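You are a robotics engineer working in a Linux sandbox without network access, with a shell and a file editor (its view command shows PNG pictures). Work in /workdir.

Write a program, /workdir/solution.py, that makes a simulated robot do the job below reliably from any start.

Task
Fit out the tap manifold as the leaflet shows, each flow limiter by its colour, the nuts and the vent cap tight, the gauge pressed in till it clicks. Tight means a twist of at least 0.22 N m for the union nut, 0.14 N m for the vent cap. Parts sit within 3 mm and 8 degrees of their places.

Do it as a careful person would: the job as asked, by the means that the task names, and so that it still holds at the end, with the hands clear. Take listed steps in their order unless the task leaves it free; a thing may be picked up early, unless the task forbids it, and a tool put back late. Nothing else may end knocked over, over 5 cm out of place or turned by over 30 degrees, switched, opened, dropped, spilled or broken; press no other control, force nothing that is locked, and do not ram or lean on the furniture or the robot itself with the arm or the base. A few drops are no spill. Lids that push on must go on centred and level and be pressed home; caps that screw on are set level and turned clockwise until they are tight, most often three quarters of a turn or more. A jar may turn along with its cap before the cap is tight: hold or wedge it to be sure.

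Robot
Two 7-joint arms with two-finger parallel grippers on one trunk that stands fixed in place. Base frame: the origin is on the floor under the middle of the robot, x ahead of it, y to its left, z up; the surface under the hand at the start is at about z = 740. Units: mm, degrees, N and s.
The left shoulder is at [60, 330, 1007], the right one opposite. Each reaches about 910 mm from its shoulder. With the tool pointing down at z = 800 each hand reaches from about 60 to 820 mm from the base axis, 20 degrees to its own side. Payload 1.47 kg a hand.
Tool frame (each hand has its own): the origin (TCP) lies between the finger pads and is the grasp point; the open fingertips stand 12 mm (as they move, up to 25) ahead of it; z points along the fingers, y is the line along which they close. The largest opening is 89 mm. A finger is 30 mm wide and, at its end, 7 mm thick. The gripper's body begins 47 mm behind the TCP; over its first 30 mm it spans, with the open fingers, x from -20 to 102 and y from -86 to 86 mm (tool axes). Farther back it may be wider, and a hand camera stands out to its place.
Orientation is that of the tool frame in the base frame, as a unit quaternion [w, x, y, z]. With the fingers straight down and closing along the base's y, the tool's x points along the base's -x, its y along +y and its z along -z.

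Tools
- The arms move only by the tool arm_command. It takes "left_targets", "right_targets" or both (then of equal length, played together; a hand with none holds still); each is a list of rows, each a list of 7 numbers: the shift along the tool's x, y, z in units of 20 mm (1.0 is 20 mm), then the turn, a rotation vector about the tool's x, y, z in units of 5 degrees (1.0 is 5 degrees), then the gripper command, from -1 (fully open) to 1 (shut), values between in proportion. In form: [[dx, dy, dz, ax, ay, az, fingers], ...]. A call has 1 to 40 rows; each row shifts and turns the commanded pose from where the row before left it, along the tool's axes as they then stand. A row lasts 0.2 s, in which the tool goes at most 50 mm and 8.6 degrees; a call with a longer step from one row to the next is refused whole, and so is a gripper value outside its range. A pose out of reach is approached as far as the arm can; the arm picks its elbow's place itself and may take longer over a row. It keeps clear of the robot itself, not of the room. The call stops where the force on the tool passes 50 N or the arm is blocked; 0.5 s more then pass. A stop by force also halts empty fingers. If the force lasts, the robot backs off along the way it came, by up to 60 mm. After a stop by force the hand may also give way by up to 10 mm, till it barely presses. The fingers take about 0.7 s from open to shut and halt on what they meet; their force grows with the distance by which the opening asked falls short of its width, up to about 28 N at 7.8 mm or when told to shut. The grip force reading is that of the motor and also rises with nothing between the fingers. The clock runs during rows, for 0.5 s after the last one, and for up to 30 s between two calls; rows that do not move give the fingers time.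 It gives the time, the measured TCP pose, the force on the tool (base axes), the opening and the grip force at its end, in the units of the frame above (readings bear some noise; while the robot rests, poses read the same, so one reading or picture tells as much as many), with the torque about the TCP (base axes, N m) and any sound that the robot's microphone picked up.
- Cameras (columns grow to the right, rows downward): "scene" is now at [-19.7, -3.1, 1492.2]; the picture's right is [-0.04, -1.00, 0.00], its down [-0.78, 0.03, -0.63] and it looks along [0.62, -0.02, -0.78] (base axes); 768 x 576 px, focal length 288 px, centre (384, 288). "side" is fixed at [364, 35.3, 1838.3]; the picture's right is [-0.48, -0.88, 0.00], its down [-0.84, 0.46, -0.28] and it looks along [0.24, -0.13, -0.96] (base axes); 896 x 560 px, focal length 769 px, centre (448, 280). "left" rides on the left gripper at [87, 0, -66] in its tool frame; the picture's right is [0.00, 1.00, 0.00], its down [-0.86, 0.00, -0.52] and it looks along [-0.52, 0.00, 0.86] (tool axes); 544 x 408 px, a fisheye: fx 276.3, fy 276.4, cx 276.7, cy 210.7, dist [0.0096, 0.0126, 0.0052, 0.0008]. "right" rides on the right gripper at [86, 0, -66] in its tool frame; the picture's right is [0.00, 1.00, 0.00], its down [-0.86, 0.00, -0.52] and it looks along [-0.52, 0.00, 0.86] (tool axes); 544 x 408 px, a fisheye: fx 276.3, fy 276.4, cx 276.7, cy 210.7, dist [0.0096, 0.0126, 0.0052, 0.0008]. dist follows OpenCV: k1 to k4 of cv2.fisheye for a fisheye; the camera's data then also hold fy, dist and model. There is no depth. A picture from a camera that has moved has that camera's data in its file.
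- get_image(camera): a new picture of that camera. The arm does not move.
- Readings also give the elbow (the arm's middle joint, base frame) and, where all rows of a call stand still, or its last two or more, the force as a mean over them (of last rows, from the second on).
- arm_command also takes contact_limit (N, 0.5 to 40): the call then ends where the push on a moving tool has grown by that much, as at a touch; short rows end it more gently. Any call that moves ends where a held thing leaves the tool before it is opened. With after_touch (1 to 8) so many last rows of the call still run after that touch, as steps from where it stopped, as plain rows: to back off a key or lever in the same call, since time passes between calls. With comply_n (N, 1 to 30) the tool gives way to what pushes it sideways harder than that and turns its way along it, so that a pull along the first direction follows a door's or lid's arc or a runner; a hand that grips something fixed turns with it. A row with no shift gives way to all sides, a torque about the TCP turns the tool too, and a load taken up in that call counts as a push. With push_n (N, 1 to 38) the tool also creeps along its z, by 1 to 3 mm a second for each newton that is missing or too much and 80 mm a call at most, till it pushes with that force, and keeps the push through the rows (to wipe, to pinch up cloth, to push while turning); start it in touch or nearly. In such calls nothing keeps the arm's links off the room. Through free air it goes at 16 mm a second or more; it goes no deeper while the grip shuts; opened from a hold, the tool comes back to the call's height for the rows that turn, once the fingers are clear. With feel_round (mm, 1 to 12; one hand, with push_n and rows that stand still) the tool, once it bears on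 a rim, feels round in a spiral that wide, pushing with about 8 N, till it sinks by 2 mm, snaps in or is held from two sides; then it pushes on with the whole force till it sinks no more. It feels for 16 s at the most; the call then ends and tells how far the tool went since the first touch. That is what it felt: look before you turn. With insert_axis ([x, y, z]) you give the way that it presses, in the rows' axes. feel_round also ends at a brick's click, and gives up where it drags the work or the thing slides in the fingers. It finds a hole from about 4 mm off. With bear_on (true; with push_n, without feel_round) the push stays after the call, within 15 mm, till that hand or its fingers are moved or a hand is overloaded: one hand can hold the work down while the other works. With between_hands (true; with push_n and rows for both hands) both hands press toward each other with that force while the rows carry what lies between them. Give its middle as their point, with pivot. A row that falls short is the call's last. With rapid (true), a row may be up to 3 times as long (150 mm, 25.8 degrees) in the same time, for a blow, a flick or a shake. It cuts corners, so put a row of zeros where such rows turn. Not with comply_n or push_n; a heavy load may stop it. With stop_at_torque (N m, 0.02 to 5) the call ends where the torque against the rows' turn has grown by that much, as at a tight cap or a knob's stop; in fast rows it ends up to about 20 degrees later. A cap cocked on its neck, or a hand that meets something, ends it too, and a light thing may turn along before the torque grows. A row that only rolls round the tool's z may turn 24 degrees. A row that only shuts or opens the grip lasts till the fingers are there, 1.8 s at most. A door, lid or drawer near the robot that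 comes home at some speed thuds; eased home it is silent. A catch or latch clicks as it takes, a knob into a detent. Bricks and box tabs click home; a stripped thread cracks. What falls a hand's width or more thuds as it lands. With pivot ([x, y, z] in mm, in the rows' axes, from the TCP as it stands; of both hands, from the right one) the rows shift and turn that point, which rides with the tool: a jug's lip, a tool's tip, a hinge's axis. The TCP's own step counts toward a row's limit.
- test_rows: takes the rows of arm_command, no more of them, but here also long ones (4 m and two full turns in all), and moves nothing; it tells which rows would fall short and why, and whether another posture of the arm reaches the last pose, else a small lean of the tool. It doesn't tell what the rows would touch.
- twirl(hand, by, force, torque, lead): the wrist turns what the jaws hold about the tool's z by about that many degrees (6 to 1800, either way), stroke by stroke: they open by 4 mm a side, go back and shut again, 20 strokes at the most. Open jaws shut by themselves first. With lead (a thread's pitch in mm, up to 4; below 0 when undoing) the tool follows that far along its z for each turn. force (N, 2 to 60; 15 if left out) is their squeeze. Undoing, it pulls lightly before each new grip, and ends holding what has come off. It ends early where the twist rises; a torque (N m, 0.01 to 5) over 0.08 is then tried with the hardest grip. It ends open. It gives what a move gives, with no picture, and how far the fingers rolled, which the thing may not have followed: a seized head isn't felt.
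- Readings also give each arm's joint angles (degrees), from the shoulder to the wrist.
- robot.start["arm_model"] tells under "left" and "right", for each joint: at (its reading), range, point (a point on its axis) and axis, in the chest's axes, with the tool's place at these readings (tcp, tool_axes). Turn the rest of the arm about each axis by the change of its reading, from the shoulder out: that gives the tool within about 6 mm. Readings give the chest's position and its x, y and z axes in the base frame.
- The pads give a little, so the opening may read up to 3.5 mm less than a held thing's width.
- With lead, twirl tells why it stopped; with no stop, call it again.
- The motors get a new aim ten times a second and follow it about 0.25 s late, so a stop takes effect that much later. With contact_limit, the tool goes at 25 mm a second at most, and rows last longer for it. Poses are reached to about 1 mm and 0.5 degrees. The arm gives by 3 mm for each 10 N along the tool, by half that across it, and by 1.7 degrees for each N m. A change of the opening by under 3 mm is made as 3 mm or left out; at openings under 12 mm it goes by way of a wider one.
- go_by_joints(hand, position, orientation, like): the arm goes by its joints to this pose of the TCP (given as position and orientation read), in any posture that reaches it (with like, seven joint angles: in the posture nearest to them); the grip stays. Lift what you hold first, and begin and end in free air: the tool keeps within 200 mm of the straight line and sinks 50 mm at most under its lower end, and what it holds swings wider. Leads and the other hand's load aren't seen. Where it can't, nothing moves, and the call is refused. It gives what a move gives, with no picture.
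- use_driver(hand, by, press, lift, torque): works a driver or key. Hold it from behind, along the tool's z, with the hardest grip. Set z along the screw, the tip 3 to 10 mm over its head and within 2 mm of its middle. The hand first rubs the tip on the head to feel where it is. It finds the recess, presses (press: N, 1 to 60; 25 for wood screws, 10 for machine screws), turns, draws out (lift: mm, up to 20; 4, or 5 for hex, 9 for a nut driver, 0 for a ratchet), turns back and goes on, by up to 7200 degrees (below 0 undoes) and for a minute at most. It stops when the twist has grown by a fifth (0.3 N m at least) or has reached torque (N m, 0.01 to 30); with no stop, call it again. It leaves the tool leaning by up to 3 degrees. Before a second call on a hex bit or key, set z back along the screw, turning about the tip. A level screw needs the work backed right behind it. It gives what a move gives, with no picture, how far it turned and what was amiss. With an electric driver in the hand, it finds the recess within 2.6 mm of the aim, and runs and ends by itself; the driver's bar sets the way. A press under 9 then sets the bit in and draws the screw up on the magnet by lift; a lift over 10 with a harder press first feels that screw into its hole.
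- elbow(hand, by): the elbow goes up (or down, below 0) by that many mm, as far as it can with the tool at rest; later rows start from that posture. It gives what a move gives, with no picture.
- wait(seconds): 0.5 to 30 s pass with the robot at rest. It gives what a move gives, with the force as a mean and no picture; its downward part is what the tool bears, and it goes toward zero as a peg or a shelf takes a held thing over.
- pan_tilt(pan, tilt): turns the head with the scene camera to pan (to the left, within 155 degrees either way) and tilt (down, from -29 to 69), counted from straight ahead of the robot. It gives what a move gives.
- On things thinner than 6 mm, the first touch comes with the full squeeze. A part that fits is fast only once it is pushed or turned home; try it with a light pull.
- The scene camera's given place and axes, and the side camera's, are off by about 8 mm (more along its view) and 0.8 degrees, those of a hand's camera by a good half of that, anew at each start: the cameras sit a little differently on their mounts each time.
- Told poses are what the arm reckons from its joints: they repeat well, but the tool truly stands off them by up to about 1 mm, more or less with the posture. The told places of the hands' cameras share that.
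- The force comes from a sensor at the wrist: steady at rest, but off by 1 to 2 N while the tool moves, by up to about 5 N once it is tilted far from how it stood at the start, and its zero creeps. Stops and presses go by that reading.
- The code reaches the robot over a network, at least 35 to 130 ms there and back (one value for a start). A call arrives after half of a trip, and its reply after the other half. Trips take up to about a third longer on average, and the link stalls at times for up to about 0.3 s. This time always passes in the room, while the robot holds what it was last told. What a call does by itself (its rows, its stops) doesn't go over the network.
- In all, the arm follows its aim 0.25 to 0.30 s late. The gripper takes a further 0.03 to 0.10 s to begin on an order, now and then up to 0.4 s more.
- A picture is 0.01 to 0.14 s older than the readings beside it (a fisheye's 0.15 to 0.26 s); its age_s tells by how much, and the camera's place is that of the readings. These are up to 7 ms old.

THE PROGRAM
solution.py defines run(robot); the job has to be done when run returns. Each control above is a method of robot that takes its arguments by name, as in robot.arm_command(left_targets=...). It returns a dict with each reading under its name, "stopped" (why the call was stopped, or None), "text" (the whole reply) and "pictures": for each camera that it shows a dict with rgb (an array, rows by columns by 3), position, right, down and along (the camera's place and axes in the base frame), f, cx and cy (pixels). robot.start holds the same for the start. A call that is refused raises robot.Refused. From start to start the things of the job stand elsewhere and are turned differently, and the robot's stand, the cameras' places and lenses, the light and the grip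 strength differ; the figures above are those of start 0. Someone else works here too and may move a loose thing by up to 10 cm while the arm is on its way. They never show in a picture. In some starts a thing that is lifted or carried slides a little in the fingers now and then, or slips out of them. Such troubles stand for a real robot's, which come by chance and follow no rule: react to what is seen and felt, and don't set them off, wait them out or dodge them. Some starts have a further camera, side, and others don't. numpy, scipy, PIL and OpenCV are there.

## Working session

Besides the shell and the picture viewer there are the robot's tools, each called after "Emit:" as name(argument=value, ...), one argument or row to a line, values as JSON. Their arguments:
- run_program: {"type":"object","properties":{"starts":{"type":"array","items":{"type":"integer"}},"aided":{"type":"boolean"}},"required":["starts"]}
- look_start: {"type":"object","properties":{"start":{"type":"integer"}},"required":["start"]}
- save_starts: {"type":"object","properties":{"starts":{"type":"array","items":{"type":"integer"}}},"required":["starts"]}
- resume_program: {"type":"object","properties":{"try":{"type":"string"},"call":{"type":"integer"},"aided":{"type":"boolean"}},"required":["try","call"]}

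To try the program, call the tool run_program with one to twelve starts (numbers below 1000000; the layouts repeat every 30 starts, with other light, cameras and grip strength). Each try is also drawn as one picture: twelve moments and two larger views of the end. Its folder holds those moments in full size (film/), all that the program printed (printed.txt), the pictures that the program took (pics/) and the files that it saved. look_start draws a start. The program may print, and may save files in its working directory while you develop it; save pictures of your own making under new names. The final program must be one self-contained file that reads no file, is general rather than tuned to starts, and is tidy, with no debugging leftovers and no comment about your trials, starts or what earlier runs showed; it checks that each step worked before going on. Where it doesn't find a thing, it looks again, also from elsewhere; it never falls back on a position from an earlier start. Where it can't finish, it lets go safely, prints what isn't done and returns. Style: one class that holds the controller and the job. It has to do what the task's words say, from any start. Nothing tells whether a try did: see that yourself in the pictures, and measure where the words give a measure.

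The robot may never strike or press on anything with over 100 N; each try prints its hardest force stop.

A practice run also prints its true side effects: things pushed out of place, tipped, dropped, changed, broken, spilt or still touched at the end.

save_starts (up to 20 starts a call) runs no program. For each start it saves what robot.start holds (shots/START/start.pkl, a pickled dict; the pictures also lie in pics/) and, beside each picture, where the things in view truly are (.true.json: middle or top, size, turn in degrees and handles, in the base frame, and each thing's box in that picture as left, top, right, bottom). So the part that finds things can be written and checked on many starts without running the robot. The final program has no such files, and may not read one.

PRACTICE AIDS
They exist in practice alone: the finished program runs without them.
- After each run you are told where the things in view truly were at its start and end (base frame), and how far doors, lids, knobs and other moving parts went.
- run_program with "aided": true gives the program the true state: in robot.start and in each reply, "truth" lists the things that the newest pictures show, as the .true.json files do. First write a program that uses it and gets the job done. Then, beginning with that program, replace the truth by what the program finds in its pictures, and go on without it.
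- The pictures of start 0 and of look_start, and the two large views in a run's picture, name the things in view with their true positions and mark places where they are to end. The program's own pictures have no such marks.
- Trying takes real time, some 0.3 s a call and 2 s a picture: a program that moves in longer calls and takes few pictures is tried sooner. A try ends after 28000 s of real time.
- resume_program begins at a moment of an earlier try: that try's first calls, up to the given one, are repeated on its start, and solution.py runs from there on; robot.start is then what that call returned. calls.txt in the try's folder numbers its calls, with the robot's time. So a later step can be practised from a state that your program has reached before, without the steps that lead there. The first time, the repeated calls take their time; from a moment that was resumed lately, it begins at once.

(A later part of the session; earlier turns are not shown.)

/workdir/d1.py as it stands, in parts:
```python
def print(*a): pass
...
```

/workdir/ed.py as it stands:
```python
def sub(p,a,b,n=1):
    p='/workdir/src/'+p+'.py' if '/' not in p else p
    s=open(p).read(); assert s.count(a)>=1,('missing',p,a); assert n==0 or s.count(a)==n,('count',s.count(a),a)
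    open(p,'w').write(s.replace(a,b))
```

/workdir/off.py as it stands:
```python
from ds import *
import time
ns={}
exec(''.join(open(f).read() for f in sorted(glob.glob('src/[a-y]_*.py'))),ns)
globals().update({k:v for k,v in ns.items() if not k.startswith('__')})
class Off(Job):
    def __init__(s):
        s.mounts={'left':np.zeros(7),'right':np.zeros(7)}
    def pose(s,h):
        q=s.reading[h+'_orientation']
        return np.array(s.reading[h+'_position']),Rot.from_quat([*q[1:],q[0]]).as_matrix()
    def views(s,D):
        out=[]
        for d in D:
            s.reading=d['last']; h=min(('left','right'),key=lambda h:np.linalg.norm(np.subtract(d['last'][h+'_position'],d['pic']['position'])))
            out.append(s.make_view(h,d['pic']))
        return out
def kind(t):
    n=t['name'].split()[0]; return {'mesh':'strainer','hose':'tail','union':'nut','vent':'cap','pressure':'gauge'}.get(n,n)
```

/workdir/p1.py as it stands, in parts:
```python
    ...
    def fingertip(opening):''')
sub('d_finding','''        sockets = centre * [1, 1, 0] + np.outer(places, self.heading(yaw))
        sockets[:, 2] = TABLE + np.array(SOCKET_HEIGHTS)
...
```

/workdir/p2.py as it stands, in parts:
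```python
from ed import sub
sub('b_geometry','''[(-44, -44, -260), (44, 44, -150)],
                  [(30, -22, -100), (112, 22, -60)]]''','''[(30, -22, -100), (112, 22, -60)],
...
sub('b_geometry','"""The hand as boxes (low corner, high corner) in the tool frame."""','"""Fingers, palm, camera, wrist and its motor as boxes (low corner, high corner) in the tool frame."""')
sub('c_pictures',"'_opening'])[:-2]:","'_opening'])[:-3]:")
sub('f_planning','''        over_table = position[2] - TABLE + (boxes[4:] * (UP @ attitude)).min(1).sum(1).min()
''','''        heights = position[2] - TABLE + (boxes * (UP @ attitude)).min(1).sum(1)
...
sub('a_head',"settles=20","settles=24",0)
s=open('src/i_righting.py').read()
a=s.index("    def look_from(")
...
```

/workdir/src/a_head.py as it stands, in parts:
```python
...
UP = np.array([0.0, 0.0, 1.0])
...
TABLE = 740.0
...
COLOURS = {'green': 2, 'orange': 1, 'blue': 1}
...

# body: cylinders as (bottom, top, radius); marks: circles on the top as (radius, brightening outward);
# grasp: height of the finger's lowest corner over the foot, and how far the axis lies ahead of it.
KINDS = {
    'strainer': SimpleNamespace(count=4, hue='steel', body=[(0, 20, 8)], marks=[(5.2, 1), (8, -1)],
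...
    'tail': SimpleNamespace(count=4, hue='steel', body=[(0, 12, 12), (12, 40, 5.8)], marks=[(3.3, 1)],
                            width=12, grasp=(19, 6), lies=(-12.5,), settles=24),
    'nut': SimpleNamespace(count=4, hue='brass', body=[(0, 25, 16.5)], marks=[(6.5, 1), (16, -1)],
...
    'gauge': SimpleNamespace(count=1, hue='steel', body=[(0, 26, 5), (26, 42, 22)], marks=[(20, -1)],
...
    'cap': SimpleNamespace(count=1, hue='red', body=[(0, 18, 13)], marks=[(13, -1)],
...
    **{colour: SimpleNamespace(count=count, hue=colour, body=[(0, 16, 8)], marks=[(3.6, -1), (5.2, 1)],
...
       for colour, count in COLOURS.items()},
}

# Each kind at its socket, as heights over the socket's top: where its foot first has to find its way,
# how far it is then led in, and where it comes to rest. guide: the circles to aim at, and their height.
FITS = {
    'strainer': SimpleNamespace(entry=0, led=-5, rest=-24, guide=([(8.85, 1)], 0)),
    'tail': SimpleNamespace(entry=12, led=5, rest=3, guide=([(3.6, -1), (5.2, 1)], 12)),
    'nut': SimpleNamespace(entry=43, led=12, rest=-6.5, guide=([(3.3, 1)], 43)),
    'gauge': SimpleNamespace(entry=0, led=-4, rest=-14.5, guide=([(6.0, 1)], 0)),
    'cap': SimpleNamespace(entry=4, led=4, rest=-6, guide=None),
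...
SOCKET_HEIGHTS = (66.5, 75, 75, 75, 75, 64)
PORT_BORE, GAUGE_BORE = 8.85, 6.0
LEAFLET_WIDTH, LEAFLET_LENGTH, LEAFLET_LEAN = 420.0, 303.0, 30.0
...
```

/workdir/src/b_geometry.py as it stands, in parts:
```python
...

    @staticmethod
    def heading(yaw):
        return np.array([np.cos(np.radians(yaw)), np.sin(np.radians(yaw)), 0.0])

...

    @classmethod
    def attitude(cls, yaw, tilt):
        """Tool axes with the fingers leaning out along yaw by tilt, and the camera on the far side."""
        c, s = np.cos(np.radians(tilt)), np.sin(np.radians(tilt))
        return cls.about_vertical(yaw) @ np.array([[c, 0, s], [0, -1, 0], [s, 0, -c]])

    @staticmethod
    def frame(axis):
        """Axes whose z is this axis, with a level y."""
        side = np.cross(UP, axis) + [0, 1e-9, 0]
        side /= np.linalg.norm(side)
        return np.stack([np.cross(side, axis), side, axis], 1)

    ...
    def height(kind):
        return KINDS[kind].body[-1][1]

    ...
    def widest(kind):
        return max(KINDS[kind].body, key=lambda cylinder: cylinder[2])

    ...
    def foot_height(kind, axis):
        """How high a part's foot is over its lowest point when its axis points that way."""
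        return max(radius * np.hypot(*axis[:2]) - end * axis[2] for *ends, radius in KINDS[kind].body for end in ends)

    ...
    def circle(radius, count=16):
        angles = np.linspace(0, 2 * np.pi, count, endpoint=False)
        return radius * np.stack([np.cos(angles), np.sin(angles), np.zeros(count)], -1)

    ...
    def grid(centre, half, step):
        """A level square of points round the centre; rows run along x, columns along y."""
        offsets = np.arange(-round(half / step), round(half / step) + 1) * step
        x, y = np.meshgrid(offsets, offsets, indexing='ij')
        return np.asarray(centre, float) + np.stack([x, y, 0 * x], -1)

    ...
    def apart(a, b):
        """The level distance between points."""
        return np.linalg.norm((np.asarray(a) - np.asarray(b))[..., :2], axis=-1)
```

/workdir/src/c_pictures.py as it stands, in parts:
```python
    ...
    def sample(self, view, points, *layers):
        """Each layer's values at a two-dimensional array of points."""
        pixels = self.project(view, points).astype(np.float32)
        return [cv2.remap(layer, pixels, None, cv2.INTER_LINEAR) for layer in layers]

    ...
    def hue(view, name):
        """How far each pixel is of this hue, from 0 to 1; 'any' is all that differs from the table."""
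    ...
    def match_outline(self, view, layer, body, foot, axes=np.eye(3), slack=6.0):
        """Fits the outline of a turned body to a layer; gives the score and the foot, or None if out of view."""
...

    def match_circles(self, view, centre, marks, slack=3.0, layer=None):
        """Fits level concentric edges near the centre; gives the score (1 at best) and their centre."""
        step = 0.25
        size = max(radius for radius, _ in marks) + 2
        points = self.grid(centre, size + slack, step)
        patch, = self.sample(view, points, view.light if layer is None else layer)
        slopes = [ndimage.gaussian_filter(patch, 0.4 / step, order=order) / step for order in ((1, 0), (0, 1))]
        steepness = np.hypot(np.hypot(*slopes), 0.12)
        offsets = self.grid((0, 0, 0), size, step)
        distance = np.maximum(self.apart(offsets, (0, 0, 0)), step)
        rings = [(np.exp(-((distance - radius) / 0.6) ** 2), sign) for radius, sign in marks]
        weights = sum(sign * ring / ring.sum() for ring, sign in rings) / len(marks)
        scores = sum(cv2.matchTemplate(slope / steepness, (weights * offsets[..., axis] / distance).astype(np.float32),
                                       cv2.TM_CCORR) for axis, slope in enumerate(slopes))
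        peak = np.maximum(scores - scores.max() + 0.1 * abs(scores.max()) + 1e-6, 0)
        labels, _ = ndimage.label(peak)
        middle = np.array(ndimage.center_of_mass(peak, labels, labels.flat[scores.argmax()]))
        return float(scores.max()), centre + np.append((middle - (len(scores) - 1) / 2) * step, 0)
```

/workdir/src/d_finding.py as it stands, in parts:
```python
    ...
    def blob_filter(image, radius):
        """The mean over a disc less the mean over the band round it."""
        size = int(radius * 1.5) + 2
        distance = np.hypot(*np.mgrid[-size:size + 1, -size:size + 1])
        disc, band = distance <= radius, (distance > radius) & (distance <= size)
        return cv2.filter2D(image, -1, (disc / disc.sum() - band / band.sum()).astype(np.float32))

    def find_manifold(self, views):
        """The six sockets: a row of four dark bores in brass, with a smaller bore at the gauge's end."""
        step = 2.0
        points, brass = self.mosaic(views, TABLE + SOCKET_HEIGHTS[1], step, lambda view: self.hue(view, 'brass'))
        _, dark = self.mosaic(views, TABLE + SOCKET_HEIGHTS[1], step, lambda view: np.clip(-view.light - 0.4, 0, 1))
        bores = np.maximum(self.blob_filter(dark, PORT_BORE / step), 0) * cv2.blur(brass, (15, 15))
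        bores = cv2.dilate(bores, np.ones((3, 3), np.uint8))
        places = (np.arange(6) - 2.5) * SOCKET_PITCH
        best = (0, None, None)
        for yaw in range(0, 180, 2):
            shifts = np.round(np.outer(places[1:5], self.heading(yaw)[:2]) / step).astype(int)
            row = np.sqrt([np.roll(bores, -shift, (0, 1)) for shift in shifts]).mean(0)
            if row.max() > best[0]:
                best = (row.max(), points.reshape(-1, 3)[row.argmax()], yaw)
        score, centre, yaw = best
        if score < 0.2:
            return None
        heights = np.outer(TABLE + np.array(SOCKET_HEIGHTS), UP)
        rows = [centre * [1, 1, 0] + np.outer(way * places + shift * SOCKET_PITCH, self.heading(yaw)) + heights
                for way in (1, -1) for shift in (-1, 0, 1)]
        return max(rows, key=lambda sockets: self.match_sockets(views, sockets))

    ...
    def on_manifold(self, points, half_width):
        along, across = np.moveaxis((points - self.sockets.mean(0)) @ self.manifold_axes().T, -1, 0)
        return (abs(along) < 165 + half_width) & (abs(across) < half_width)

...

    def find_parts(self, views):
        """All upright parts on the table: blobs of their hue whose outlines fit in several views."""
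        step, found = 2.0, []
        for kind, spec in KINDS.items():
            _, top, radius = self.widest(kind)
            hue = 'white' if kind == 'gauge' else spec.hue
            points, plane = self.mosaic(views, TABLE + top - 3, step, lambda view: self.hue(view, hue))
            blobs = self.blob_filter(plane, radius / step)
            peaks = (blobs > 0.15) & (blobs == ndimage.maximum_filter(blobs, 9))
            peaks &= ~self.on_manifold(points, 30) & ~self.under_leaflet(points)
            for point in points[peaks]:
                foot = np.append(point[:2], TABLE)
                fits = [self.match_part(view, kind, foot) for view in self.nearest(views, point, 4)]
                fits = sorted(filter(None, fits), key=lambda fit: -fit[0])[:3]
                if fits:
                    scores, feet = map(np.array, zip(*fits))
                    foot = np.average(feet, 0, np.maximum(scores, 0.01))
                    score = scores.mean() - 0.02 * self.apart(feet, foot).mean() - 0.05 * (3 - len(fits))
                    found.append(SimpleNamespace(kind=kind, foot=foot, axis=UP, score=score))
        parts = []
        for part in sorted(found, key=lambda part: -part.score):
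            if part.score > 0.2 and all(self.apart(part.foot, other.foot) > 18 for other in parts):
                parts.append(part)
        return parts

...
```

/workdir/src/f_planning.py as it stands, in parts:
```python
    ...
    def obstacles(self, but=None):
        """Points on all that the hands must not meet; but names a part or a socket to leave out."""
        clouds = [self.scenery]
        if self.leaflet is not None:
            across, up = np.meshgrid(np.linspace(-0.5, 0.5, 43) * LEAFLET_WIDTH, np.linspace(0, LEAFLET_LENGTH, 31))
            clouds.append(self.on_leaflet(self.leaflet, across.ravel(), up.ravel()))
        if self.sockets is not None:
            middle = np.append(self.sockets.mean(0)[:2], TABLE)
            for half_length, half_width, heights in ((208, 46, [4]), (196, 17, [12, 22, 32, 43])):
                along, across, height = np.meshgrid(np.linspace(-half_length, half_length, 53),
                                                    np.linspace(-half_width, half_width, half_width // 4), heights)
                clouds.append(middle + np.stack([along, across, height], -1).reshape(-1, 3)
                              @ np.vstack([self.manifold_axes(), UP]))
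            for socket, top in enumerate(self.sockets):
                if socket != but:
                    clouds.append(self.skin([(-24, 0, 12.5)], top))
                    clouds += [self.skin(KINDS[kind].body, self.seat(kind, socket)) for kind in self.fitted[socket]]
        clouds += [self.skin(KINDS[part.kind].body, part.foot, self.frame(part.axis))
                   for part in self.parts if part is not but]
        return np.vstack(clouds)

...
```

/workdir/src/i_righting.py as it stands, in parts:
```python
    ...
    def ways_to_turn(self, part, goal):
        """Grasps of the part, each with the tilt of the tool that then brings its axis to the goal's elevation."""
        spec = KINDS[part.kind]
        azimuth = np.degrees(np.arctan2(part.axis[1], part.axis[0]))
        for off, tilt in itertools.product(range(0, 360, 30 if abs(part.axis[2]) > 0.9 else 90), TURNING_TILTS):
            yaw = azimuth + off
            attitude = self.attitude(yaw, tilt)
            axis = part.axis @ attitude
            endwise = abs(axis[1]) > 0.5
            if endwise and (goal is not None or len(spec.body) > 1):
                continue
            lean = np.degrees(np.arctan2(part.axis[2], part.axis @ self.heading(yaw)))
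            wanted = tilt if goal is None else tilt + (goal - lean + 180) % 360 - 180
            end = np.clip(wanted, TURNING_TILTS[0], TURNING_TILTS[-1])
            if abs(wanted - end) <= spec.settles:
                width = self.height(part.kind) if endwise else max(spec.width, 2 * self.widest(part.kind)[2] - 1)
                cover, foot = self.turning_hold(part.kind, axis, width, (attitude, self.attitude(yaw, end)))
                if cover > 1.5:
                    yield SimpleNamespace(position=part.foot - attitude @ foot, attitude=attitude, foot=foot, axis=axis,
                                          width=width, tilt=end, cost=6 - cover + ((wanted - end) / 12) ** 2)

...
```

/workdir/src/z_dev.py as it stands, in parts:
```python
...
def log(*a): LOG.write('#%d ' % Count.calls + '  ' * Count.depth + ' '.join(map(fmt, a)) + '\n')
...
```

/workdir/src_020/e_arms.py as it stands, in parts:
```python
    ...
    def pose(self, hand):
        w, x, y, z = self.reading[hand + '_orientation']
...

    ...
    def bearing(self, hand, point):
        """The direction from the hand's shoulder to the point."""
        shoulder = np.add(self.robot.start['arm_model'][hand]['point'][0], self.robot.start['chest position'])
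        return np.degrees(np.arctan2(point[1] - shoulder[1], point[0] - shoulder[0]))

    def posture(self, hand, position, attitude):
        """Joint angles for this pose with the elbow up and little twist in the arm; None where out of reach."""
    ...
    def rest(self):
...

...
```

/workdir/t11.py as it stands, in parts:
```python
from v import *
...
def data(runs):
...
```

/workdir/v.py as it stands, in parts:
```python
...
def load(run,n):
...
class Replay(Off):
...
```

View /workdir/tmp/s.png

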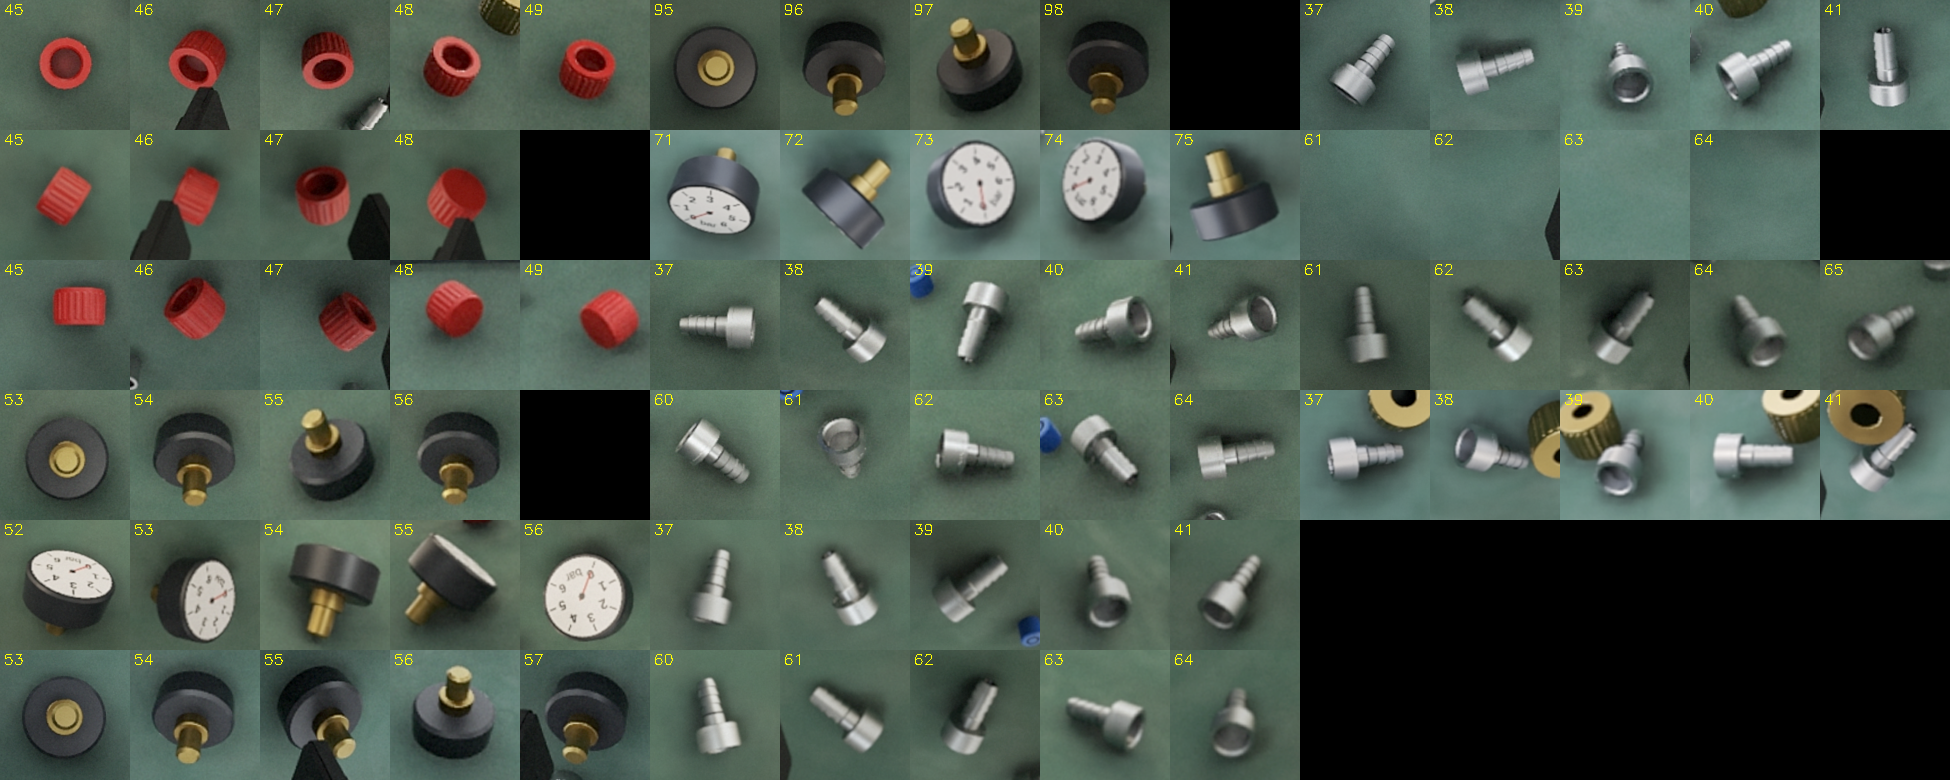

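```bash
cd /workdir; cat > p3.py <<'E'
from ed import sub
s=open('src/a_head.py').read()
a=s.index("# body: cylinders"); b=s.index("# Each kind at its socket")
s=s[:a]+'''# body: cylinders as (bottom, top, radius); marks: circles on the top as (radius, brightening outward);
# under: such circles on the foot; grasp: height of the finger's lowest corner over the foot, and how far
# the axis lies ahead of it; lies: elevations of the axis when toppled; settles: the lean it rights by itself.
KINDS = {
    'strainer': SimpleNamespace(count=4, hue='steel', body=[(0, 20, 8)], marks=[(5.2, 1), (8, -1)], under=[],
                                width=16, grasp=(7.5, 5), lies=(0,), settles=24),
    'tail': SimpleNamespace(count=4, hue='steel', body=[(0, 12, 12), (12, 40, 5.8)], marks=[(3.3, 1)], under=[],
                            width=12, grasp=(19, 6), lies=(-14,), settles=24),
    'nut': SimpleNamespace(count=4, hue='brass', body=[(0, 25, 16.5)], marks=[(6.5, 1), (16, -1)], under=[(12.7, 1)],
                           width=33, grasp=(6, 9), lies=(0,), settles=24),
    'gauge': SimpleNamespace(count=1, hue='white', body=[(0, 15, 5), (15, 26, 8.5), (26, 42, 22)], marks=[(20, -1)],
                             under=[], width=44, grasp=(27, 8), lies=(0, 33), settles=0),
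    'cap': SimpleNamespace(count=1, hue='red', body=[(0, 18, 13)], marks=[(13, -1)], under=[(8.3, 1)],
                           width=26.5, grasp=(5, 8), lies=(0,), settles=24),
    **{colour: SimpleNamespace(count=count, hue=colour, body=[(0, 16, 8)], marks=[(3.6, -1), (5.2, 1)],
                               under=[(3.6, -1), (5.2, 1)], width=16, grasp=(6, 4), lies=(0,), settles=24)
       for colour, count in COLOURS.items()},
}
TOPPLED_HUES = {'strainer': 'white', 'tail': 'white', 'gauge': 'any'}

'''+s[b:]
open('src/a_head.py','w').write(s)
sub('c_pictures','''slack=3.0, layer=None):
        """Fits level concentric edges near the centre; gives the score (1 at best) and their centre."""''','''slack=3.0, layer=None, axes=np.eye(3)):
        """Fits concentric edges, square to the axes' z, near the centre; gives the score (1 at best) and their centre."""''')
sub('c_pictures',"points = self.grid(centre, size + slack, step)","points = centre + self.grid((0, 0, 0), size + slack, step) @ axes.T")
sub('c_pictures',"centre + np.append((middle - (len(scores) - 1) / 2) * step, 0)","centre + axes[:, :2] @ (middle - (len(scores) - 1) / 2) * step")
sub('d_finding',"            hue = 'white' if kind == 'gauge' else spec.hue\n","")
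sub('d_finding',"self.hue(view, hue))\n            blobs","self.hue(view, spec.hue))\n            blobs")
sub('d_finding',"row = np.sqrt([np.roll(bores, -shift, (0, 1)) for shift in shifts]).mean(0)","row = np.mean([np.roll(bores, -shift, (0, 1)) for shift in shifts], 0)")
sub('d_finding','''np.maximum(self.blob_filter(dark, PORT_BORE / step), 0) * cv2.blur(brass, (15, 15))
        bores = cv2.dilate(bores, np.ones((3, 3), np.uint8))''','''np.maximum(self.blob_filter(dark, PORT_BORE / step) * cv2.blur(brass, (15, 15)), 0)
        bores = np.sqrt(cv2.dilate(bores, np.ones((3, 3), np.uint8)))''')
sub('d_finding','''    def find_parts(self''','''    def resting_axes(self, kind, step):
        """The ways in which a part's axis can point when it has come to rest."""
        return [UP, -UP] + [self.direction(azimuth, elevation)
                            for elevation in KINDS[kind].lies for azimuth in range(0, 360, step)]

    def match_resting(self, view, kind, place, axis, slack):
        """Fits the outline of a part that rests near the place with this axis; gives the score and the foot."""
        foot, layer = self.resting(kind, place, axis), self.hue(view, TOPPLED_HUES.get(kind, KINDS[kind].hue))
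        return self.match_outline(view, layer, KINDS[kind].body, foot, self.frame(axis), slack) or (0, foot)

    def match_ends(self, views, kind, foot, axis):
        """How much the circles on the part's ends speak for this pose, or against it."""
        spec, evidence = KINDS[kind], 0
        ends = (foot, -axis, spec.under), (foot + axis * self.height(kind), axis, spec.marks)
        for view, (centre, outward, marks) in itertools.product(views, ends):
            sight = view.position - centre
            inner = [(radius, sign) for radius, sign in marks if radius < self.widest(kind)[2] - 1]
            if inner and sight @ outward > 0.45 * np.linalg.norm(sight):
                evidence += max(self.match_circles(view, centre, [(radius, way * sign) for radius, sign in inner], 2.5,
                                                   axes=self.frame(axis))[0] for way in (1, -1)) - 0.35
        return evidence

    def find_parts(self''')
sub('b_geometry','''    @staticmethod
    def about_vertical(''','''    @classmethod
    def direction(cls, azimuth, elevation):
        return cls.heading(azimuth) * np.cos(np.radians(elevation)) + UP * np.sin(np.radians(elevation))

    @staticmethod
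    def azimuth(vector):
        return np.degrees(np.arctan2(vector[1], vector[0]))

    @staticmethod
    def about_vertical(''')
sub('b_geometry','''    @classmethod
    def resting(cls, kind, place, axis):
        """The foot of a part that rests on the table with its middle over the place."""
        return np.append((place - axis * cls.height(kind) / 2)[:2], TABLE + cls.foot_height(kind, axis))
''','''    def resting(self, kind, place, axis):
        """The foot of a part that rests on the table, or on the manifold's plate, with its middle over the place."""
        floor = TABLE + PLATE_HEIGHT * self.on_manifold(place, 42)
        return np.append((place - axis * self.height(kind) / 2)[:2], floor + self.foot_height(kind, axis))
''')
sub('a_head',"PORT_BORE, GAUGE_BORE = 8.85, 6.0","PORT_BORE, GAUGE_BORE, PLATE_HEIGHT = 8.85, 6.0, 4.0")
sub('f_planning',"(208, 46, [4])","(208, 46, [PLATE_HEIGHT])")
sub('e_arms',"np.degrees(np.arctan2(point[1] - shoulder[1], point[0] - shoulder[0]))","self.azimuth(point - shoulder)")
sub('i_righting',"        azimuth = np.degrees(np.arctan2(part.axis[1], part.axis[0]))\n","")
sub('i_righting',"yaw = azimuth + off","yaw = self.azimuth(part.axis) + off")
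E
python p3.py; cat > t12.py <<'E'
from t11 import *
np.set_printoptions(suppress=True,precision=2,linewidth=200)
runs=sys.argv[1:] or ['022_start2','022_start4']+['023_start%d'%i for i in range(11,16)]
for r in runs:
    j=Replay(r)
    for _,lab,k,ns,mid,ax,t in data([r]):
        vs=[j.view(n) for n in ns]; t0=time.time(); rows=[]
        for a in j.resting_axes(k,10):
            s,foot=j.match_resting(vs[0],k,mid,a,15)
            place=foot+a*j.height(k)/2
            ob=np.mean([j.match_resting(v,k,place,a,3)[0] for v in vs[1:]])
            rows.append((s,ob,j.match_ends(vs,k,foot,a),a,place))
        tot=lambda x:x[0]+0.5*x[1]+0.4*x[2]
        rows.sort(key=lambda x:-tot(x)); b=rows[0]
        alt=next(x for x in rows if x[3]@b[3]<0.8 and not (k=='green' and x[3]@b[3]<-0.8))
        f=lambda x:'%.2f(%.2f %.2f %.2f) az%4d el%3d'%(tot(x),*x[:3],j.azimuth(x[3]),np.degrees(np.arcsin(x[3][2])))
        print(r[4:],k,lab,f(b),'| alt',f(alt),'| exp az %d'%j.azimuth(ax) if lab!='drop' else '',(b[4]-t['centre']).round(1) if t else '',t and t['yaw'],'%.1fs'%(time.time()-t0))
E
python t12.py
```

```text
start2 green 0 1.54(0.93 0.91 0.41) az 130 el  0 | alt 1.22(0.92 0.74 -0.17) az  40 el  0 | exp az 126 [0.6 0.3 0. ] 39.0 0.6s
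start2 strainer 0 1.27(0.77 0.58 0.53) az-130 el  0 | alt 1.25(0.66 0.47 0.89) az   0 el 90 | exp az -135 [ 1.8 -1.8  0. ] -46.0 0.4s
start2 strainer -90 1.25(0.90 0.43 0.33) az   0 el 90 | alt 1.11(0.90 0.43 0.00) az-180 el-90 | exp az -180 [ 2. -1.  0.] -111.0 0.3s
start2 nut 0 1.57(0.88 0.90 0.58) az-130 el  0 | alt 1.46(0.88 0.90 0.32) az  50 el  0 | exp az -135 [ 1.7 -0.8  0.5] 139.0 0.8s
start2 nut -90 1.73(0.61 0.88 1.69) az-180 el-90 | alt 1.19(0.61 0.88 0.35) az   0 el 90 | exp az -180 [1.1 0.1 0.5] 140.0 0.6s
start2 nut 0 1.59(0.89 0.89 0.64) az  50 el  0 | alt 1.38(0.89 0.89 0.13) az-130 el  0 | exp az 45 [ 1.  -0.9  0.5] -42.0 0.8s
start2 nut 90 1.85(0.66 0.87 1.90) az   0 el 90 | alt 1.04(0.66 0.87 -0.13) az-180 el-90 | exp az 0 [0.9 1.1 0.5] -112.0 0.5s
start4 strainer 0 1.32(0.81 0.55 0.60) az 140 el  0 | alt 1.20(0.69 0.47 0.69) az   0 el 90 | exp az 135 [0.4 0.4 0. ] 48.0 0.4s
start4 strainer -90 1.22(0.88 0.43 0.31) az   0 el 90 | alt 1.10(0.88 0.43 0.00) az-180 el-90 | exp az -180 [0.7 0.6 0. ] 48.0 0.3s
start4 strainer 0 1.28(0.77 0.60 0.53) az -40 el  0 | alt 1.22(0.70 0.49 0.68) az   0 el 90 | exp az -45 [1.4 0.6 0. ] 48.0 0.4s
start4 strainer 90 1.57(0.72 0.29 1.78) az   0 el 90 | alt 0.86(0.72 0.29 0.00) az-180 el-90 | exp az 0 [ 0.6 -0.1  0. ] 48.0 0.3s
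start4 nut 0 1.68(0.87 0.90 0.90) az-140 el  0 | alt 1.49(0.87 0.90 0.42) az  40 el  0 | exp az -143 [ 0.4 -1.2  0.5] -53.0 0.8s
start4 nut -90 1.82(0.67 0.90 1.74) az-180 el-90 | alt 1.38(0.67 0.90 0.63) az   0 el 90 | exp az -180 [1.5 0.6 0.5] -51.0 0.6s
start4 nut 0 1.66(0.88 0.90 0.83) az  40 el  0 | alt 1.42(0.88 0.90 0.22) az-140 el  0 | exp az 36 [ 0.3 -1.7  0.5] -51.0 0.8s
start4 nut 90 1.93(0.71 0.91 1.90) az   0 el 90 | alt 1.06(0.71 0.91 -0.26) az-180 el-90 | exp az 0 [0.5 0.8 0.5] -122.0 0.6s
start11 tail drop 0.91(0.64 0.53 0.00) az  50 el-14 | alt 0.57(0.41 0.31 0.00) az -59 el-14  [ 0.5 -1.   0.5] 139.0 0.3s
start11 cap drop 2.33(0.75 0.83 2.91) az-180 el-90 | alt 1.17(0.75 0.83 0.00) az   0 el 90   None 0.6s
start11 gauge drop 1.25(0.83 0.84 0.00) az-180 el-90 | alt 0.91(0.70 0.56 -0.16) az  80 el 33   None 3.0s
start11 tail drop 0.92(0.62 0.60 0.00) az-170 el-14 | alt 0.57(0.40 0.34 0.00) az   9 el-14  [-0.7 -2.1  0.5] 82.0 0.3s
start12 tail drop 0.93(0.65 0.56 0.00) az  29 el-14 | alt 0.58(0.43 0.31 0.00) az-160 el-14  [ 0.3 -0.4  0.5] -90.0 0.3s
start12 cap drop 1.15(0.79 0.27 0.54) az-100 el  0 | alt 0.90(0.79 0.28 -0.07) az  90 el  0   None 0.4s
start12 gauge drop 1.75(0.80 0.82 1.35) az -69 el 33 | alt 0.95(0.69 0.54 0.00) az-180 el-90   None 3.5s
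start12 tail drop 1.00(0.72 0.57 0.00) az  70 el-14 | alt 0.63(0.47 0.32 0.00) az -50 el-14  [-0.5  1.   0.5] -109.0 0.3s
start13 tail drop 0.97(0.69 0.56 0.00) az -80 el-14 | alt 0.78(0.45 0.31 0.43) az  90 el-14  [ 0.6 -1.6  0.5] 25.0 0.3s
start13 cap drop 1.27(0.74 0.79 0.34) az-149 el  0 | alt 1.17(0.76 0.82 0.01) az  40 el  0   None 0.5s
start13 gauge drop 1.32(0.90 0.84 0.00) az-180 el-90 | alt 0.94(0.69 0.47 0.04) az -80 el 33   None 3.0s
start13 tail drop 0.00(0.00 0.00 0.00) az-160 el-14 | alt 0.00(0.00 0.00 0.00) az 130 el-14  [-138.8  -18.3    0.5] -81.0 0.3s
start14 tail drop 0.92(0.64 0.54 0.00) az  50 el-14 | alt 0.56(0.41 0.30 0.00) az-140 el-14  [1.8 0.2 0.5] 161.0 0.3s
start14 gauge drop 1.34(0.91 0.86 0.00) az-180 el-90 | alt 0.95(0.75 0.57 -0.21) az  80 el 33   None 2.6s
start15 tail drop 0.88(0.62 0.51 0.00) az-120 el-14 | alt 0.58(0.43 0.30 0.00) az -10 el-14  [ 0.9 -1.3  0.5] -52.0 0.3s
start15 gauge drop 1.83(0.83 0.83 1.48) az 119 el 33 | alt 0.98(0.73 0.51 0.00) az-180 el-90   None 3.1s
```

```bash
cd /workdir; cat > p4.py <<'E'
from ed import sub
sub('d_finding','''        """How much the circles on the part's ends speak for this pose, or against it."""
        spec, evidence = KINDS[kind], 0
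''','''        """How much the circles on the part's ends speak for this pose. A lying nut's bores shine; others are dark."""
        spec, evidence = KINDS[kind], 0
        way = -1 if kind == 'nut' and abs(axis[2]) < 0.5 else 1
''')
sub('d_finding',"inner = [(radius, sign) for","inner = [(radius, way * sign) for")
sub('d_finding','''max(self.match_circles(view, centre, [(radius, way * sign) for radius, sign in inner], 2.5,
                                                   axes=self.frame(axis))[0] for way in (1, -1)) - 0.35''','''self.match_circles(view, centre, inner, 2.5, axes=self.frame(axis))[0] - 0.3''')
E
python p4.py; sed -i 's/0.4\*x\[2\]/0.7*x[2]/' t12.py; python t12.py
```

```text
start2 green 0 1.74(0.93 0.91 0.51) az 130 el  0 | alt 1.20(0.92 0.74 -0.12) az  40 el  0 | exp az 126 [0.6 0.3 0. ] 39.0 0.3s
start2 strainer 0 1.46(0.77 0.58 0.58) az-130 el  0 | alt 1.09(0.76 0.57 0.06) az  59 el  0 | exp az -135 [ 1.8 -1.8  0. ] -46.0 0.2s
start2 strainer -90 1.11(0.90 0.43 0.00) az-180 el-90 | alt 1.03(0.63 0.41 0.29) az 170 el  0 | exp az -180 [ 2. -1.  0.] -111.0 0.2s
start2 nut 0 1.66(0.88 0.90 0.47) az-130 el  0 | alt 1.51(0.88 0.90 0.25) az  50 el  0 | exp az -135 [ 1.7 -0.8  0.5] 139.0 0.5s
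start2 nut -90 2.34(0.61 0.88 1.84) az-180 el-90 | alt 1.22(0.61 0.88 0.25) az   0 el 90 | exp az -180 [1.1 0.1 0.5] 140.0 0.3s
start2 nut 0 1.63(0.89 0.89 0.43) az  50 el  0 | alt 1.47(0.89 0.89 0.21) az-130 el  0 | exp az 45 [ 1.  -0.9  0.5] -42.0 0.5s
start2 nut 90 2.53(0.66 0.87 2.05) az   0 el 90 | alt 0.89(0.54 0.70 0.00) az  59 el  0 | exp az 0 [0.9 1.1 0.5] -112.0 0.3s
start4 strainer 0 1.53(0.81 0.55 0.65) az 140 el  0 | alt 1.15(0.81 0.55 0.10) az -40 el  0 | exp az 135 [0.4 0.4 0. ] 48.0 0.3s
start4 strainer -90 1.10(0.88 0.43 0.00) az-180 el-90 | alt 0.95(0.62 0.42 0.18) az 170 el  0 | exp az -180 [0.7 0.6 0. ] 48.0 0.2s
start4 strainer 0 1.47(0.77 0.60 0.58) az -40 el  0 | alt 1.15(0.76 0.58 0.13) az 150 el  0 | exp az -45 [1.4 0.6 0. ] 48.0 0.3s
start4 strainer 90 2.21(0.72 0.29 1.93) az   0 el 90 | alt 0.86(0.72 0.29 0.00) az-180 el-90 | exp az 0 [ 0.6 -0.1  0. ] 48.0 0.2s
start4 nut 0 1.65(0.87 0.90 0.48) az-140 el  0 | alt 1.39(0.76 0.84 0.30) az  50 el  0 | exp az -143 [ 0.4 -1.2  0.5] -53.0 0.4s
start4 nut -90 2.44(0.67 0.90 1.89) az-180 el-90 | alt 1.47(0.67 0.90 0.49) az   0 el 90 | exp az -180 [1.5 0.6 0.5] -51.0 0.4s
start4 nut 0 1.77(0.88 0.90 0.63) az  40 el  0 | alt 1.44(0.88 0.90 0.16) az-140 el  0 | exp az 36 [ 0.3 -1.7  0.5] -51.0 0.5s
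start4 nut 90 2.60(0.71 0.91 2.05) az   0 el 90 | alt 0.91(0.55 0.86 -0.09) az 180 el  0 | exp az 0 [0.5 0.8 0.5] -122.0 0.5s
start11 tail drop 0.91(0.64 0.53 0.00) az  50 el-14 | alt 0.57(0.41 0.31 0.00) az -59 el-14  [ 0.5 -1.   0.5] 139.0 0.3s
start11 cap drop 3.38(0.75 0.83 3.16) az-180 el-90 | alt 1.17(0.75 0.83 0.00) az   0 el 90   None 0.4s
start11 gauge drop 1.25(0.83 0.84 0.00) az-180 el-90 | alt 0.89(0.70 0.56 -0.12) az  80 el 33   None 1.4s
start11 tail drop 0.94(0.62 0.60 0.03) az 180 el-14 | alt 0.57(0.40 0.34 0.00) az   9 el-14  [-1.1 -1.1  0.5] 82.0 0.3s
start12 tail drop 0.93(0.65 0.56 0.00) az  29 el-14 | alt 0.58(0.43 0.31 0.00) az-160 el-14  [ 0.3 -0.4  0.5] -90.0 0.3s
start12 cap drop 1.34(0.79 0.27 0.59) az-100 el  0 | alt 0.93(0.60 0.24 0.31) az -59 el  0   None 0.2s
start12 gauge drop 2.27(0.78 0.82 1.54) az -59 el 33 | alt 1.07(0.68 0.58 0.16) az-109 el 33   None 1.8s
start12 tail drop 1.00(0.72 0.57 0.00) az  70 el-14 | alt 0.63(0.47 0.32 0.00) az -50 el-14  [-0.5  1.   0.5] -109.0 0.3s
start13 tail drop 0.97(0.69 0.56 0.00) az -80 el-14 | alt 0.61(0.44 0.28 0.05) az  80 el-14  [ 0.6 -1.6  0.5] 25.0 0.3s
start13 cap drop 1.40(0.74 0.79 0.39) az-149 el  0 | alt 1.24(0.76 0.82 0.11) az  40 el  0   None 0.3s
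start13 gauge drop 1.32(0.90 0.84 0.00) az-180 el-90 | alt 0.99(0.69 0.47 0.09) az -80 el 33   None 1.6s
start13 tail drop 0.00(0.00 0.00 0.00) az-160 el-14 | alt 0.00(0.00 0.00 0.00) az 130 el-14  [-138.8  -18.3    0.5] -81.0 0.2s
start14 tail drop 0.92(0.64 0.54 0.00) az  50 el-14 | alt 0.56(0.41 0.30 0.00) az-140 el-14  [1.8 0.2 0.5] 161.0 0.3s
start14 gauge drop 1.34(0.91 0.86 0.00) az-180 el-90 | alt 0.95(0.75 0.54 -0.09) az 110 el 33   None 1.6s
start15 tail drop 0.88(0.62 0.51 0.00) az-120 el-14 | alt 0.58(0.43 0.30 0.00) az -10 el-14  [ 0.9 -1.3  0.5] -52.0 0.3s
start15 gauge drop 2.38(0.83 0.83 1.63) az 119 el 33 | alt 0.98(0.73 0.51 0.00) az-180 el-90   None 1.7s
```

```bash
cd /workdir; cat > t13.py <<'E'
from v import *
np.set_printoptions(suppress=True,precision=0,linewidth=200)
r=sys.argv[1]; j=Replay(r)
for f in sorted(glob.glob(f'runs/{r}/v*.pkl'))[int(sys.argv[2]):int(sys.argv[3])]:
    d=pickle.load(open(f,'rb')); h=d['hand']; j.reading=d['last']; p,R=j.pose(h); q=np.array(d['last'][h+'_joint angles']); e=j.posture(h,p,R)
    print(f[-8:-4],h[0],p,'tilt %3d off %4d'%(np.degrees(np.arcsin(R[2,0])),(j.azimuth(R[:,0])-j.bearing(h,p)+180)%360-180),q,e, np.array(d['last'][h+'_elbow']))
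E
python t13.py 023_start14 92 110; echo; python t13.py 022_start2 34 60; tail -22 runs/023_start14/log.txt | head -8 | cut -c1-200
```

```text
v092 l [661. 298. 860.] tilt  14 off    0 [ -4.  23.   8. 110.  -6.  32.   4.] [  3.  23.  -0. 110.  -0.  32.   0.] [ 223.  334. 1256.]
v093 l [726. 294. 794.] tilt  15 off    0 [-2. 41.  6. 94. -7. 31.  4.] [ 3. 40. -0. 94. -0. 31. -0.] [ 291.  333. 1195.]
v094 l [411.  14. 894.] tilt  14 off    0 [ 41.  -3.   1. 138.  -0.  30.   0.] [ 42.  -3.   0. 138.  -0.  30.   0.] [  89.  304. 1302.]
v095 l [355.  75. 806.] tilt  14 off    0 [ 40.  -3.   1. 158.   2.  11.  -2.] [ 41.  -3.  -0. 158.   2.  11.  -2.] [  88.  305. 1302.]
v096 l [428.  33. 800.] tilt   0 off   37 [ 39.  16.  -0. 128.   0.  36.  38.] [ 39.  16.  -0. 128.   0.  37.  38.] [ 161.  248. 1275.]
v097 l [394. 174. 800.] tilt  59 off  -95 [  -8.   25.    7.  128.   46.   75. -155.] [ -16.   25.   14.  128.   44.   73. -153.] [ 230.  349. 1251.]
v098 l [388. -12. 814.] tilt   0 off  -34 [ 20.  16.  26. 127. -11.  40. -27.] [ 46.  14.  -0. 127.  -0.  39. -35.] [ 169.  265. 1276.]
v099 r [ 436. -155.  829.] tilt  14 off    0 [  7.  -3.  18. 152.   4.  16.  -3.] [ 25.  -3.  -0. 152.   0.  16.  -0.] [  90. -310. 1302.]
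v100 r [ 494. -128.  787.] tilt  15 off    0 [ 10.  14.  13. 140. -13.  12.  10.] [ 25.  14.  -0. 140.  -0.  11.   0.] [ 178. -297. 1278.]
v101 r [405. -97. 894.] tilt  15 off    0 [ 64. -15. -31. 149. -15.  30.  11.] [ 34. -13.  -0. 149.   0.  29.   0.] [  69. -371. 1302.]
v102 r [505. -56. 804.] tilt  15 off    0 [ 11.  18.  19. 130. -17.  18.  13.] [ 31.  17.   0. 131.   0.  17.  -0.] [ 194. -287. 1269.]
v103 r [588.  -9. 797.] tilt   0 off  -39 [23. 40. 11. 89. -9. 51. 45.] [31. 40. -0. 90. -0. 51. 40.] [ 267. -233. 1198.]
v104 r [531.  25. 811.] tilt   0 off   34 [ 13.  37.  28.  97. -22.  52. -21.] [ 37.  33.  -0.  97.  -0.  50. -35.] [ 261. -257. 1214.]
v105 r [391. -29. 798.] tilt  44 off  -10 [ 92.  27. -44. 161.  -0. -43.  26.] [ 58.  20.  -7. 160.  18. -45.   4.] [  92. -164. 1252.]

v034 l [ 517. -155.  770.] tilt -13 off  136 [ 64.  50. -26.  84.  42.  46. 109.] [ 38.  46.   8.  87.   7.  39. 128.] [ 192.  112. 1160.]
v035 l [390. -68. 802.] tilt  14 off    0 [ 68.  18. -16. 132.  15.  17. -11.] [ 50.  17.   0. 132.   0.  16.  -0.] [ 125.  209. 1271.]
v036 l [340. -10. 796.] tilt  59 off    0 [ 25.  42.  25. 160.   3. -78. -18.] [ 50.  39.   0. 160.  -0. -78.   0.] [ 261.  211. 1192.]
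v037 l [ 447. -141.  796.] tilt   0 off    0 [ 70.  41. -24.  92.  20.  52. -12.] [51. 38. -0. 92. -0. 49. -0.] [ 158.  123. 1198.]
v038 l [ 398. -127.  797.] tilt   0 off  -76 [ 62.  31.  -9. 104.   7.  45. -81.] [ 53.  31.   0. 104.   0.  45. -77.] [ 161.  162. 1231.]
v039 l [ 435. -126.  767.] tilt  -3 off    0 [ 67.  42. -20.  93.  17.  52. -11.] [51. 40.  0. 93.  0. 51. -1.] [ 168.  123. 1192.]
v040 l [362. -37. 802.] tilt  15 off    0 [ 18.  13.  30. 140. -21.  14.  15.] [ 50.  11.   0. 141.   1.  13.  -1.] [ 156.  271. 1283.]
v041 l [428. -73. 795.] tilt   0 off   36 [ 14.  34.  37. 109. -28.  46.  55.] [ 48.  27.  -0. 110.  -0.  42.  37.] [ 243.  251. 1228.]
v042 r [465.  -6. 769.] tilt -12 off   -8 [ 10.  39.  32. 102. -20.  59.  22.] [ 37.  34.   1. 102.   2.  56.   7.] [ 270. -263. 1207.]
v043 r [448. 101. 802.] tilt  14 off    0 [ 20.  29.  28. 116. -30.  26.  21.] [ 48.  26.  -0. 117.  -0.  23.   0.] [ 224. -244. 1240.]
v044 r [396.  45. 796.] tilt  60 off    0 [ 90.  51. -44. 149.  -8. -70.  36.] [ 48.  39.   0. 150.  -0. -68.  -0.] [  98.  -78. 1160.]
v045 r [508. 170. 796.] tilt   0 off    0 [ 29.  56.  32.  68. -29.  64.  14.] [48. 51.  0. 69.  0. 59.  0.] [ 280. -176. 1135.]
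v046 r [501. 118. 796.] tilt   0 off  -77 [ 19.  49.  37.  84. -32.  59.  96.] [46. 42. -0. 85. -0. 53. 78.] [ 285. -221. 1168.]
v047 r [492. 154. 769.] tilt  -4 off    0 [ 30.  56.  30.  71. -27.  64.  13.] [48. 52. -0. 72. -0. 60.  0.] [ 281. -175. 1133.]
v048 r [448. 101. 804.] tilt  15 off    0 [ 23.  28.  25. 116. -26.  25.  18.] [ 48.  26.   0. 117.   0.  22.  -0.] [ 218. -239. 1242.]
v049 r [518. 138. 798.] tilt   0 off  -37 [ 34.  48.  16.  76. -14.  58.  45.] [45. 47.  0. 76.  0. 57. 37.] [ 260. -175. 1164.]
v050 r [348. 153. 798.] tilt  60 off  -51 [ 88.  31. -15. 120. -89.  47. 145.] [139.  70. -67. 128.   2.   7.  89.] [  80. -136. 1232.]
v051 r [477. 135. 769.] tilt -12 off -168 [ 45.  37.   3. 103.   3.  27. 165.] [ 45.  37.   3. 103.   3.  27. 165.] [ 213. -173. 1209.]
v052 r [534. -59. 770.] tilt -21 off -149 [ 15.  26.  15. 127.  28.  11. 120.] [  4.  28.  24. 128.  10.   9. 134.] [ 225. -272. 1248.]
v053 r [449. 100. 812.] tilt  15 off    0 [ 16.  29.  32. 116. -31.  27.  21.] [ 47.  25.   1. 117.   1.  23.  -1.] [ 227. -253. 1241.]
v054 r [406.  55. 791.] tilt  60 off    0 [ 72.  44. -26. 146.  -5. -67.  19.] [ 48.  40.   0. 147.  -0. -67.  -0.] [ 155. -111. 1185.]
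v055 r [508. 171. 804.] tilt   0 off    0 [ 34.  53.  23.  68. -20.  63.  10.] [48. 51. -0. 68. -0. 61.  0.] [ 266. -164. 1144.]
v056 r [500. 120. 804.] tilt   0 off  -77 [40. 42.  8. 85. -6. 54. 81.] [46. 41.  0. 85.  0. 54. 77.] [ 235. -176. 1192.]
v057 l [498. 155. 771.] tilt -21 off   69 [ -1.  26.  16. 118.  16.  48.  50.] [  4.  26.  11. 118.  20.  48.  47.] [ 235.  319. 1247.]
v058 l [432. 176. 807.] tilt  14 off    0 [ 26.  -1.  -4. 155.  -0.  11.   0.] [ 23.  -1.   0. 155.  -0.  11.   0.] [ 104.  312. 1301.]
v059 l [523. 184. 800.] tilt   0 off   -5 [ 23.  18.  -6. 125.   3.  38.  -7.] [ 17.  18.   0. 125.  -0.  38.  -5.] [ 190.  281. 1270.]
    ~~~~~~~~~^^^^^^^
  File "solution.py", line 618, in park
    self.unwind(hand)
    ~~~~~~~~~~~^^^^^^
  File "solution.py", line 1253, in g
    try: out = f(self, *a, **k)
               ~^^^^^^^^^^^^^^^
  File "solution.py", line 610, in unwind
```

```bash
cd /workdir; cat > t14.py <<'E'
from v import *
import re,collections
np.set_printoptions(suppress=True,precision=2,linewidth=200)
S=collections.defaultdict(list)
for r in sorted(glob.glob('runs/020_*'))+['runs/018_start1']:
    r=r[5:]; j=Replay(r); L=open(f'runs/{r}/log.txt').read().splitlines(); aim=None
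    for i,l in enumerate(L):
        m=re.search(r'circles v(\d+)|seen_in_hand v(\d+)',l)
        if m: aim=int(m[1] or m[2])
        m=re.search(r'verify (\w+) (\w+) (\d)',l)
        if m:
            n=int(re.search(r'match_top v(\d+)',L[i-1])[1]); h,k,s=m[1],m[2],int(m[3])
            for lab,nn in (('after',n),('before',aim)):
                v=j.view(nn); foot=j.own_sockets[v.hand][s]+FITS[k].rest*UP; top=foot+j.height(k)*UP; spec=KINDS[k]
                a,c=j.match_circles(v,top,spec.marks,4); b,c2=j.match_circles(v,top,spec.marks,4,j.hue(v,spec.hue))
                _,z,rad=j.widest(k); ring=j.circle(1)[None]*np.array([0.68,0.74,0.8])[:,None,None]*rad+foot+z*UP
                hs=j.sample(v,ring,j.hue(v,spec.hue))[0].mean()
                S[k if k not in COLOURS else 'lim',lab].append((a,j.apart(c,top),b,j.apart(c2,top),hs))
for k in sorted(S):
    A=np.array(S[k]); print(k,len(A),'min',A.min(0),'med',np.median(A,0),'max',A.max(0))
E
python t14.py
```

```text
('cap', 'after') 8 min [0.13 2.12 0.76 0.07 1.  ] med [0.2  2.75 0.78 0.43 1.  ] max [0.27 3.43 0.81 0.95 1.  ]
('cap', 'before') 8 min [0.22 2.93 0.02 2.57 0.  ] med [0.25 3.7  0.03 4.54 0.  ] max [0.27 4.02 0.04 5.48 0.  ]
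('gauge', 'after') 8 min [0.96 0.34 0.89 0.29 1.  ] med [0.97 0.65 0.92 0.57 1.  ] max [0.97 0.96 0.94 0.84 1.  ]
('gauge', 'before') 8 min [-0.02  2.72  0.01  3.39  0.  ] med [0.02 5.16 0.04 4.63 0.  ] max [0.12 5.66 0.09 5.66 0.03]
('lim', 'after') 33 min [0.46 0.21 0.   1.11 0.96] med [0.5  0.75 0.09 4.94 1.  ] max [0.53 1.67 0.15 5.66 1.  ]
('lim', 'before') 33 min [0.23 2.09 0.   0.   0.  ] med [0.28 3.33 0.   0.   0.  ] max [0.34 4.36 0.2  3.35 0.07]
('nut', 'after') 29 min [0.12 0.18 0.46 0.13 1.  ] med [0.21 1.48 0.61 0.69 1.  ] max [0.43 3.95 0.63 4.   1.  ]
('nut', 'before') 29 min [0.1  0.31 0.1  4.46 0.47] med [0.13 3.39 0.14 5.45 0.54] max [0.18 4.96 0.16 5.66 0.6 ]
('strainer', 'after') 35 min [0.44 0.12 0.2  0.24 0.78] med [0.7  0.53 0.45 0.57 0.98] max [0.86 4.22 0.51 4.19 1.  ]
('strainer', 'before') 35 min [0.25 1.05 0.   0.38 0.  ] med [0.29 4.67 0.11 3.22 0.61] max [0.37 5.37 0.26 4.7  0.91]
('tail', 'after') 31 min [ 0.54  0.12 -0.    0.36  0.97] med [0.83 0.94 0.   1.64 1.  ] max [0.87 1.83 0.17 4.07 1.  ]
('tail', 'before') 31 min [0.61 0.17 0.   0.   0.  ] med [0.67 1.36 0.06 4.76 0.  ] max [0.74 2.44 0.24 5.66 0.13]
```

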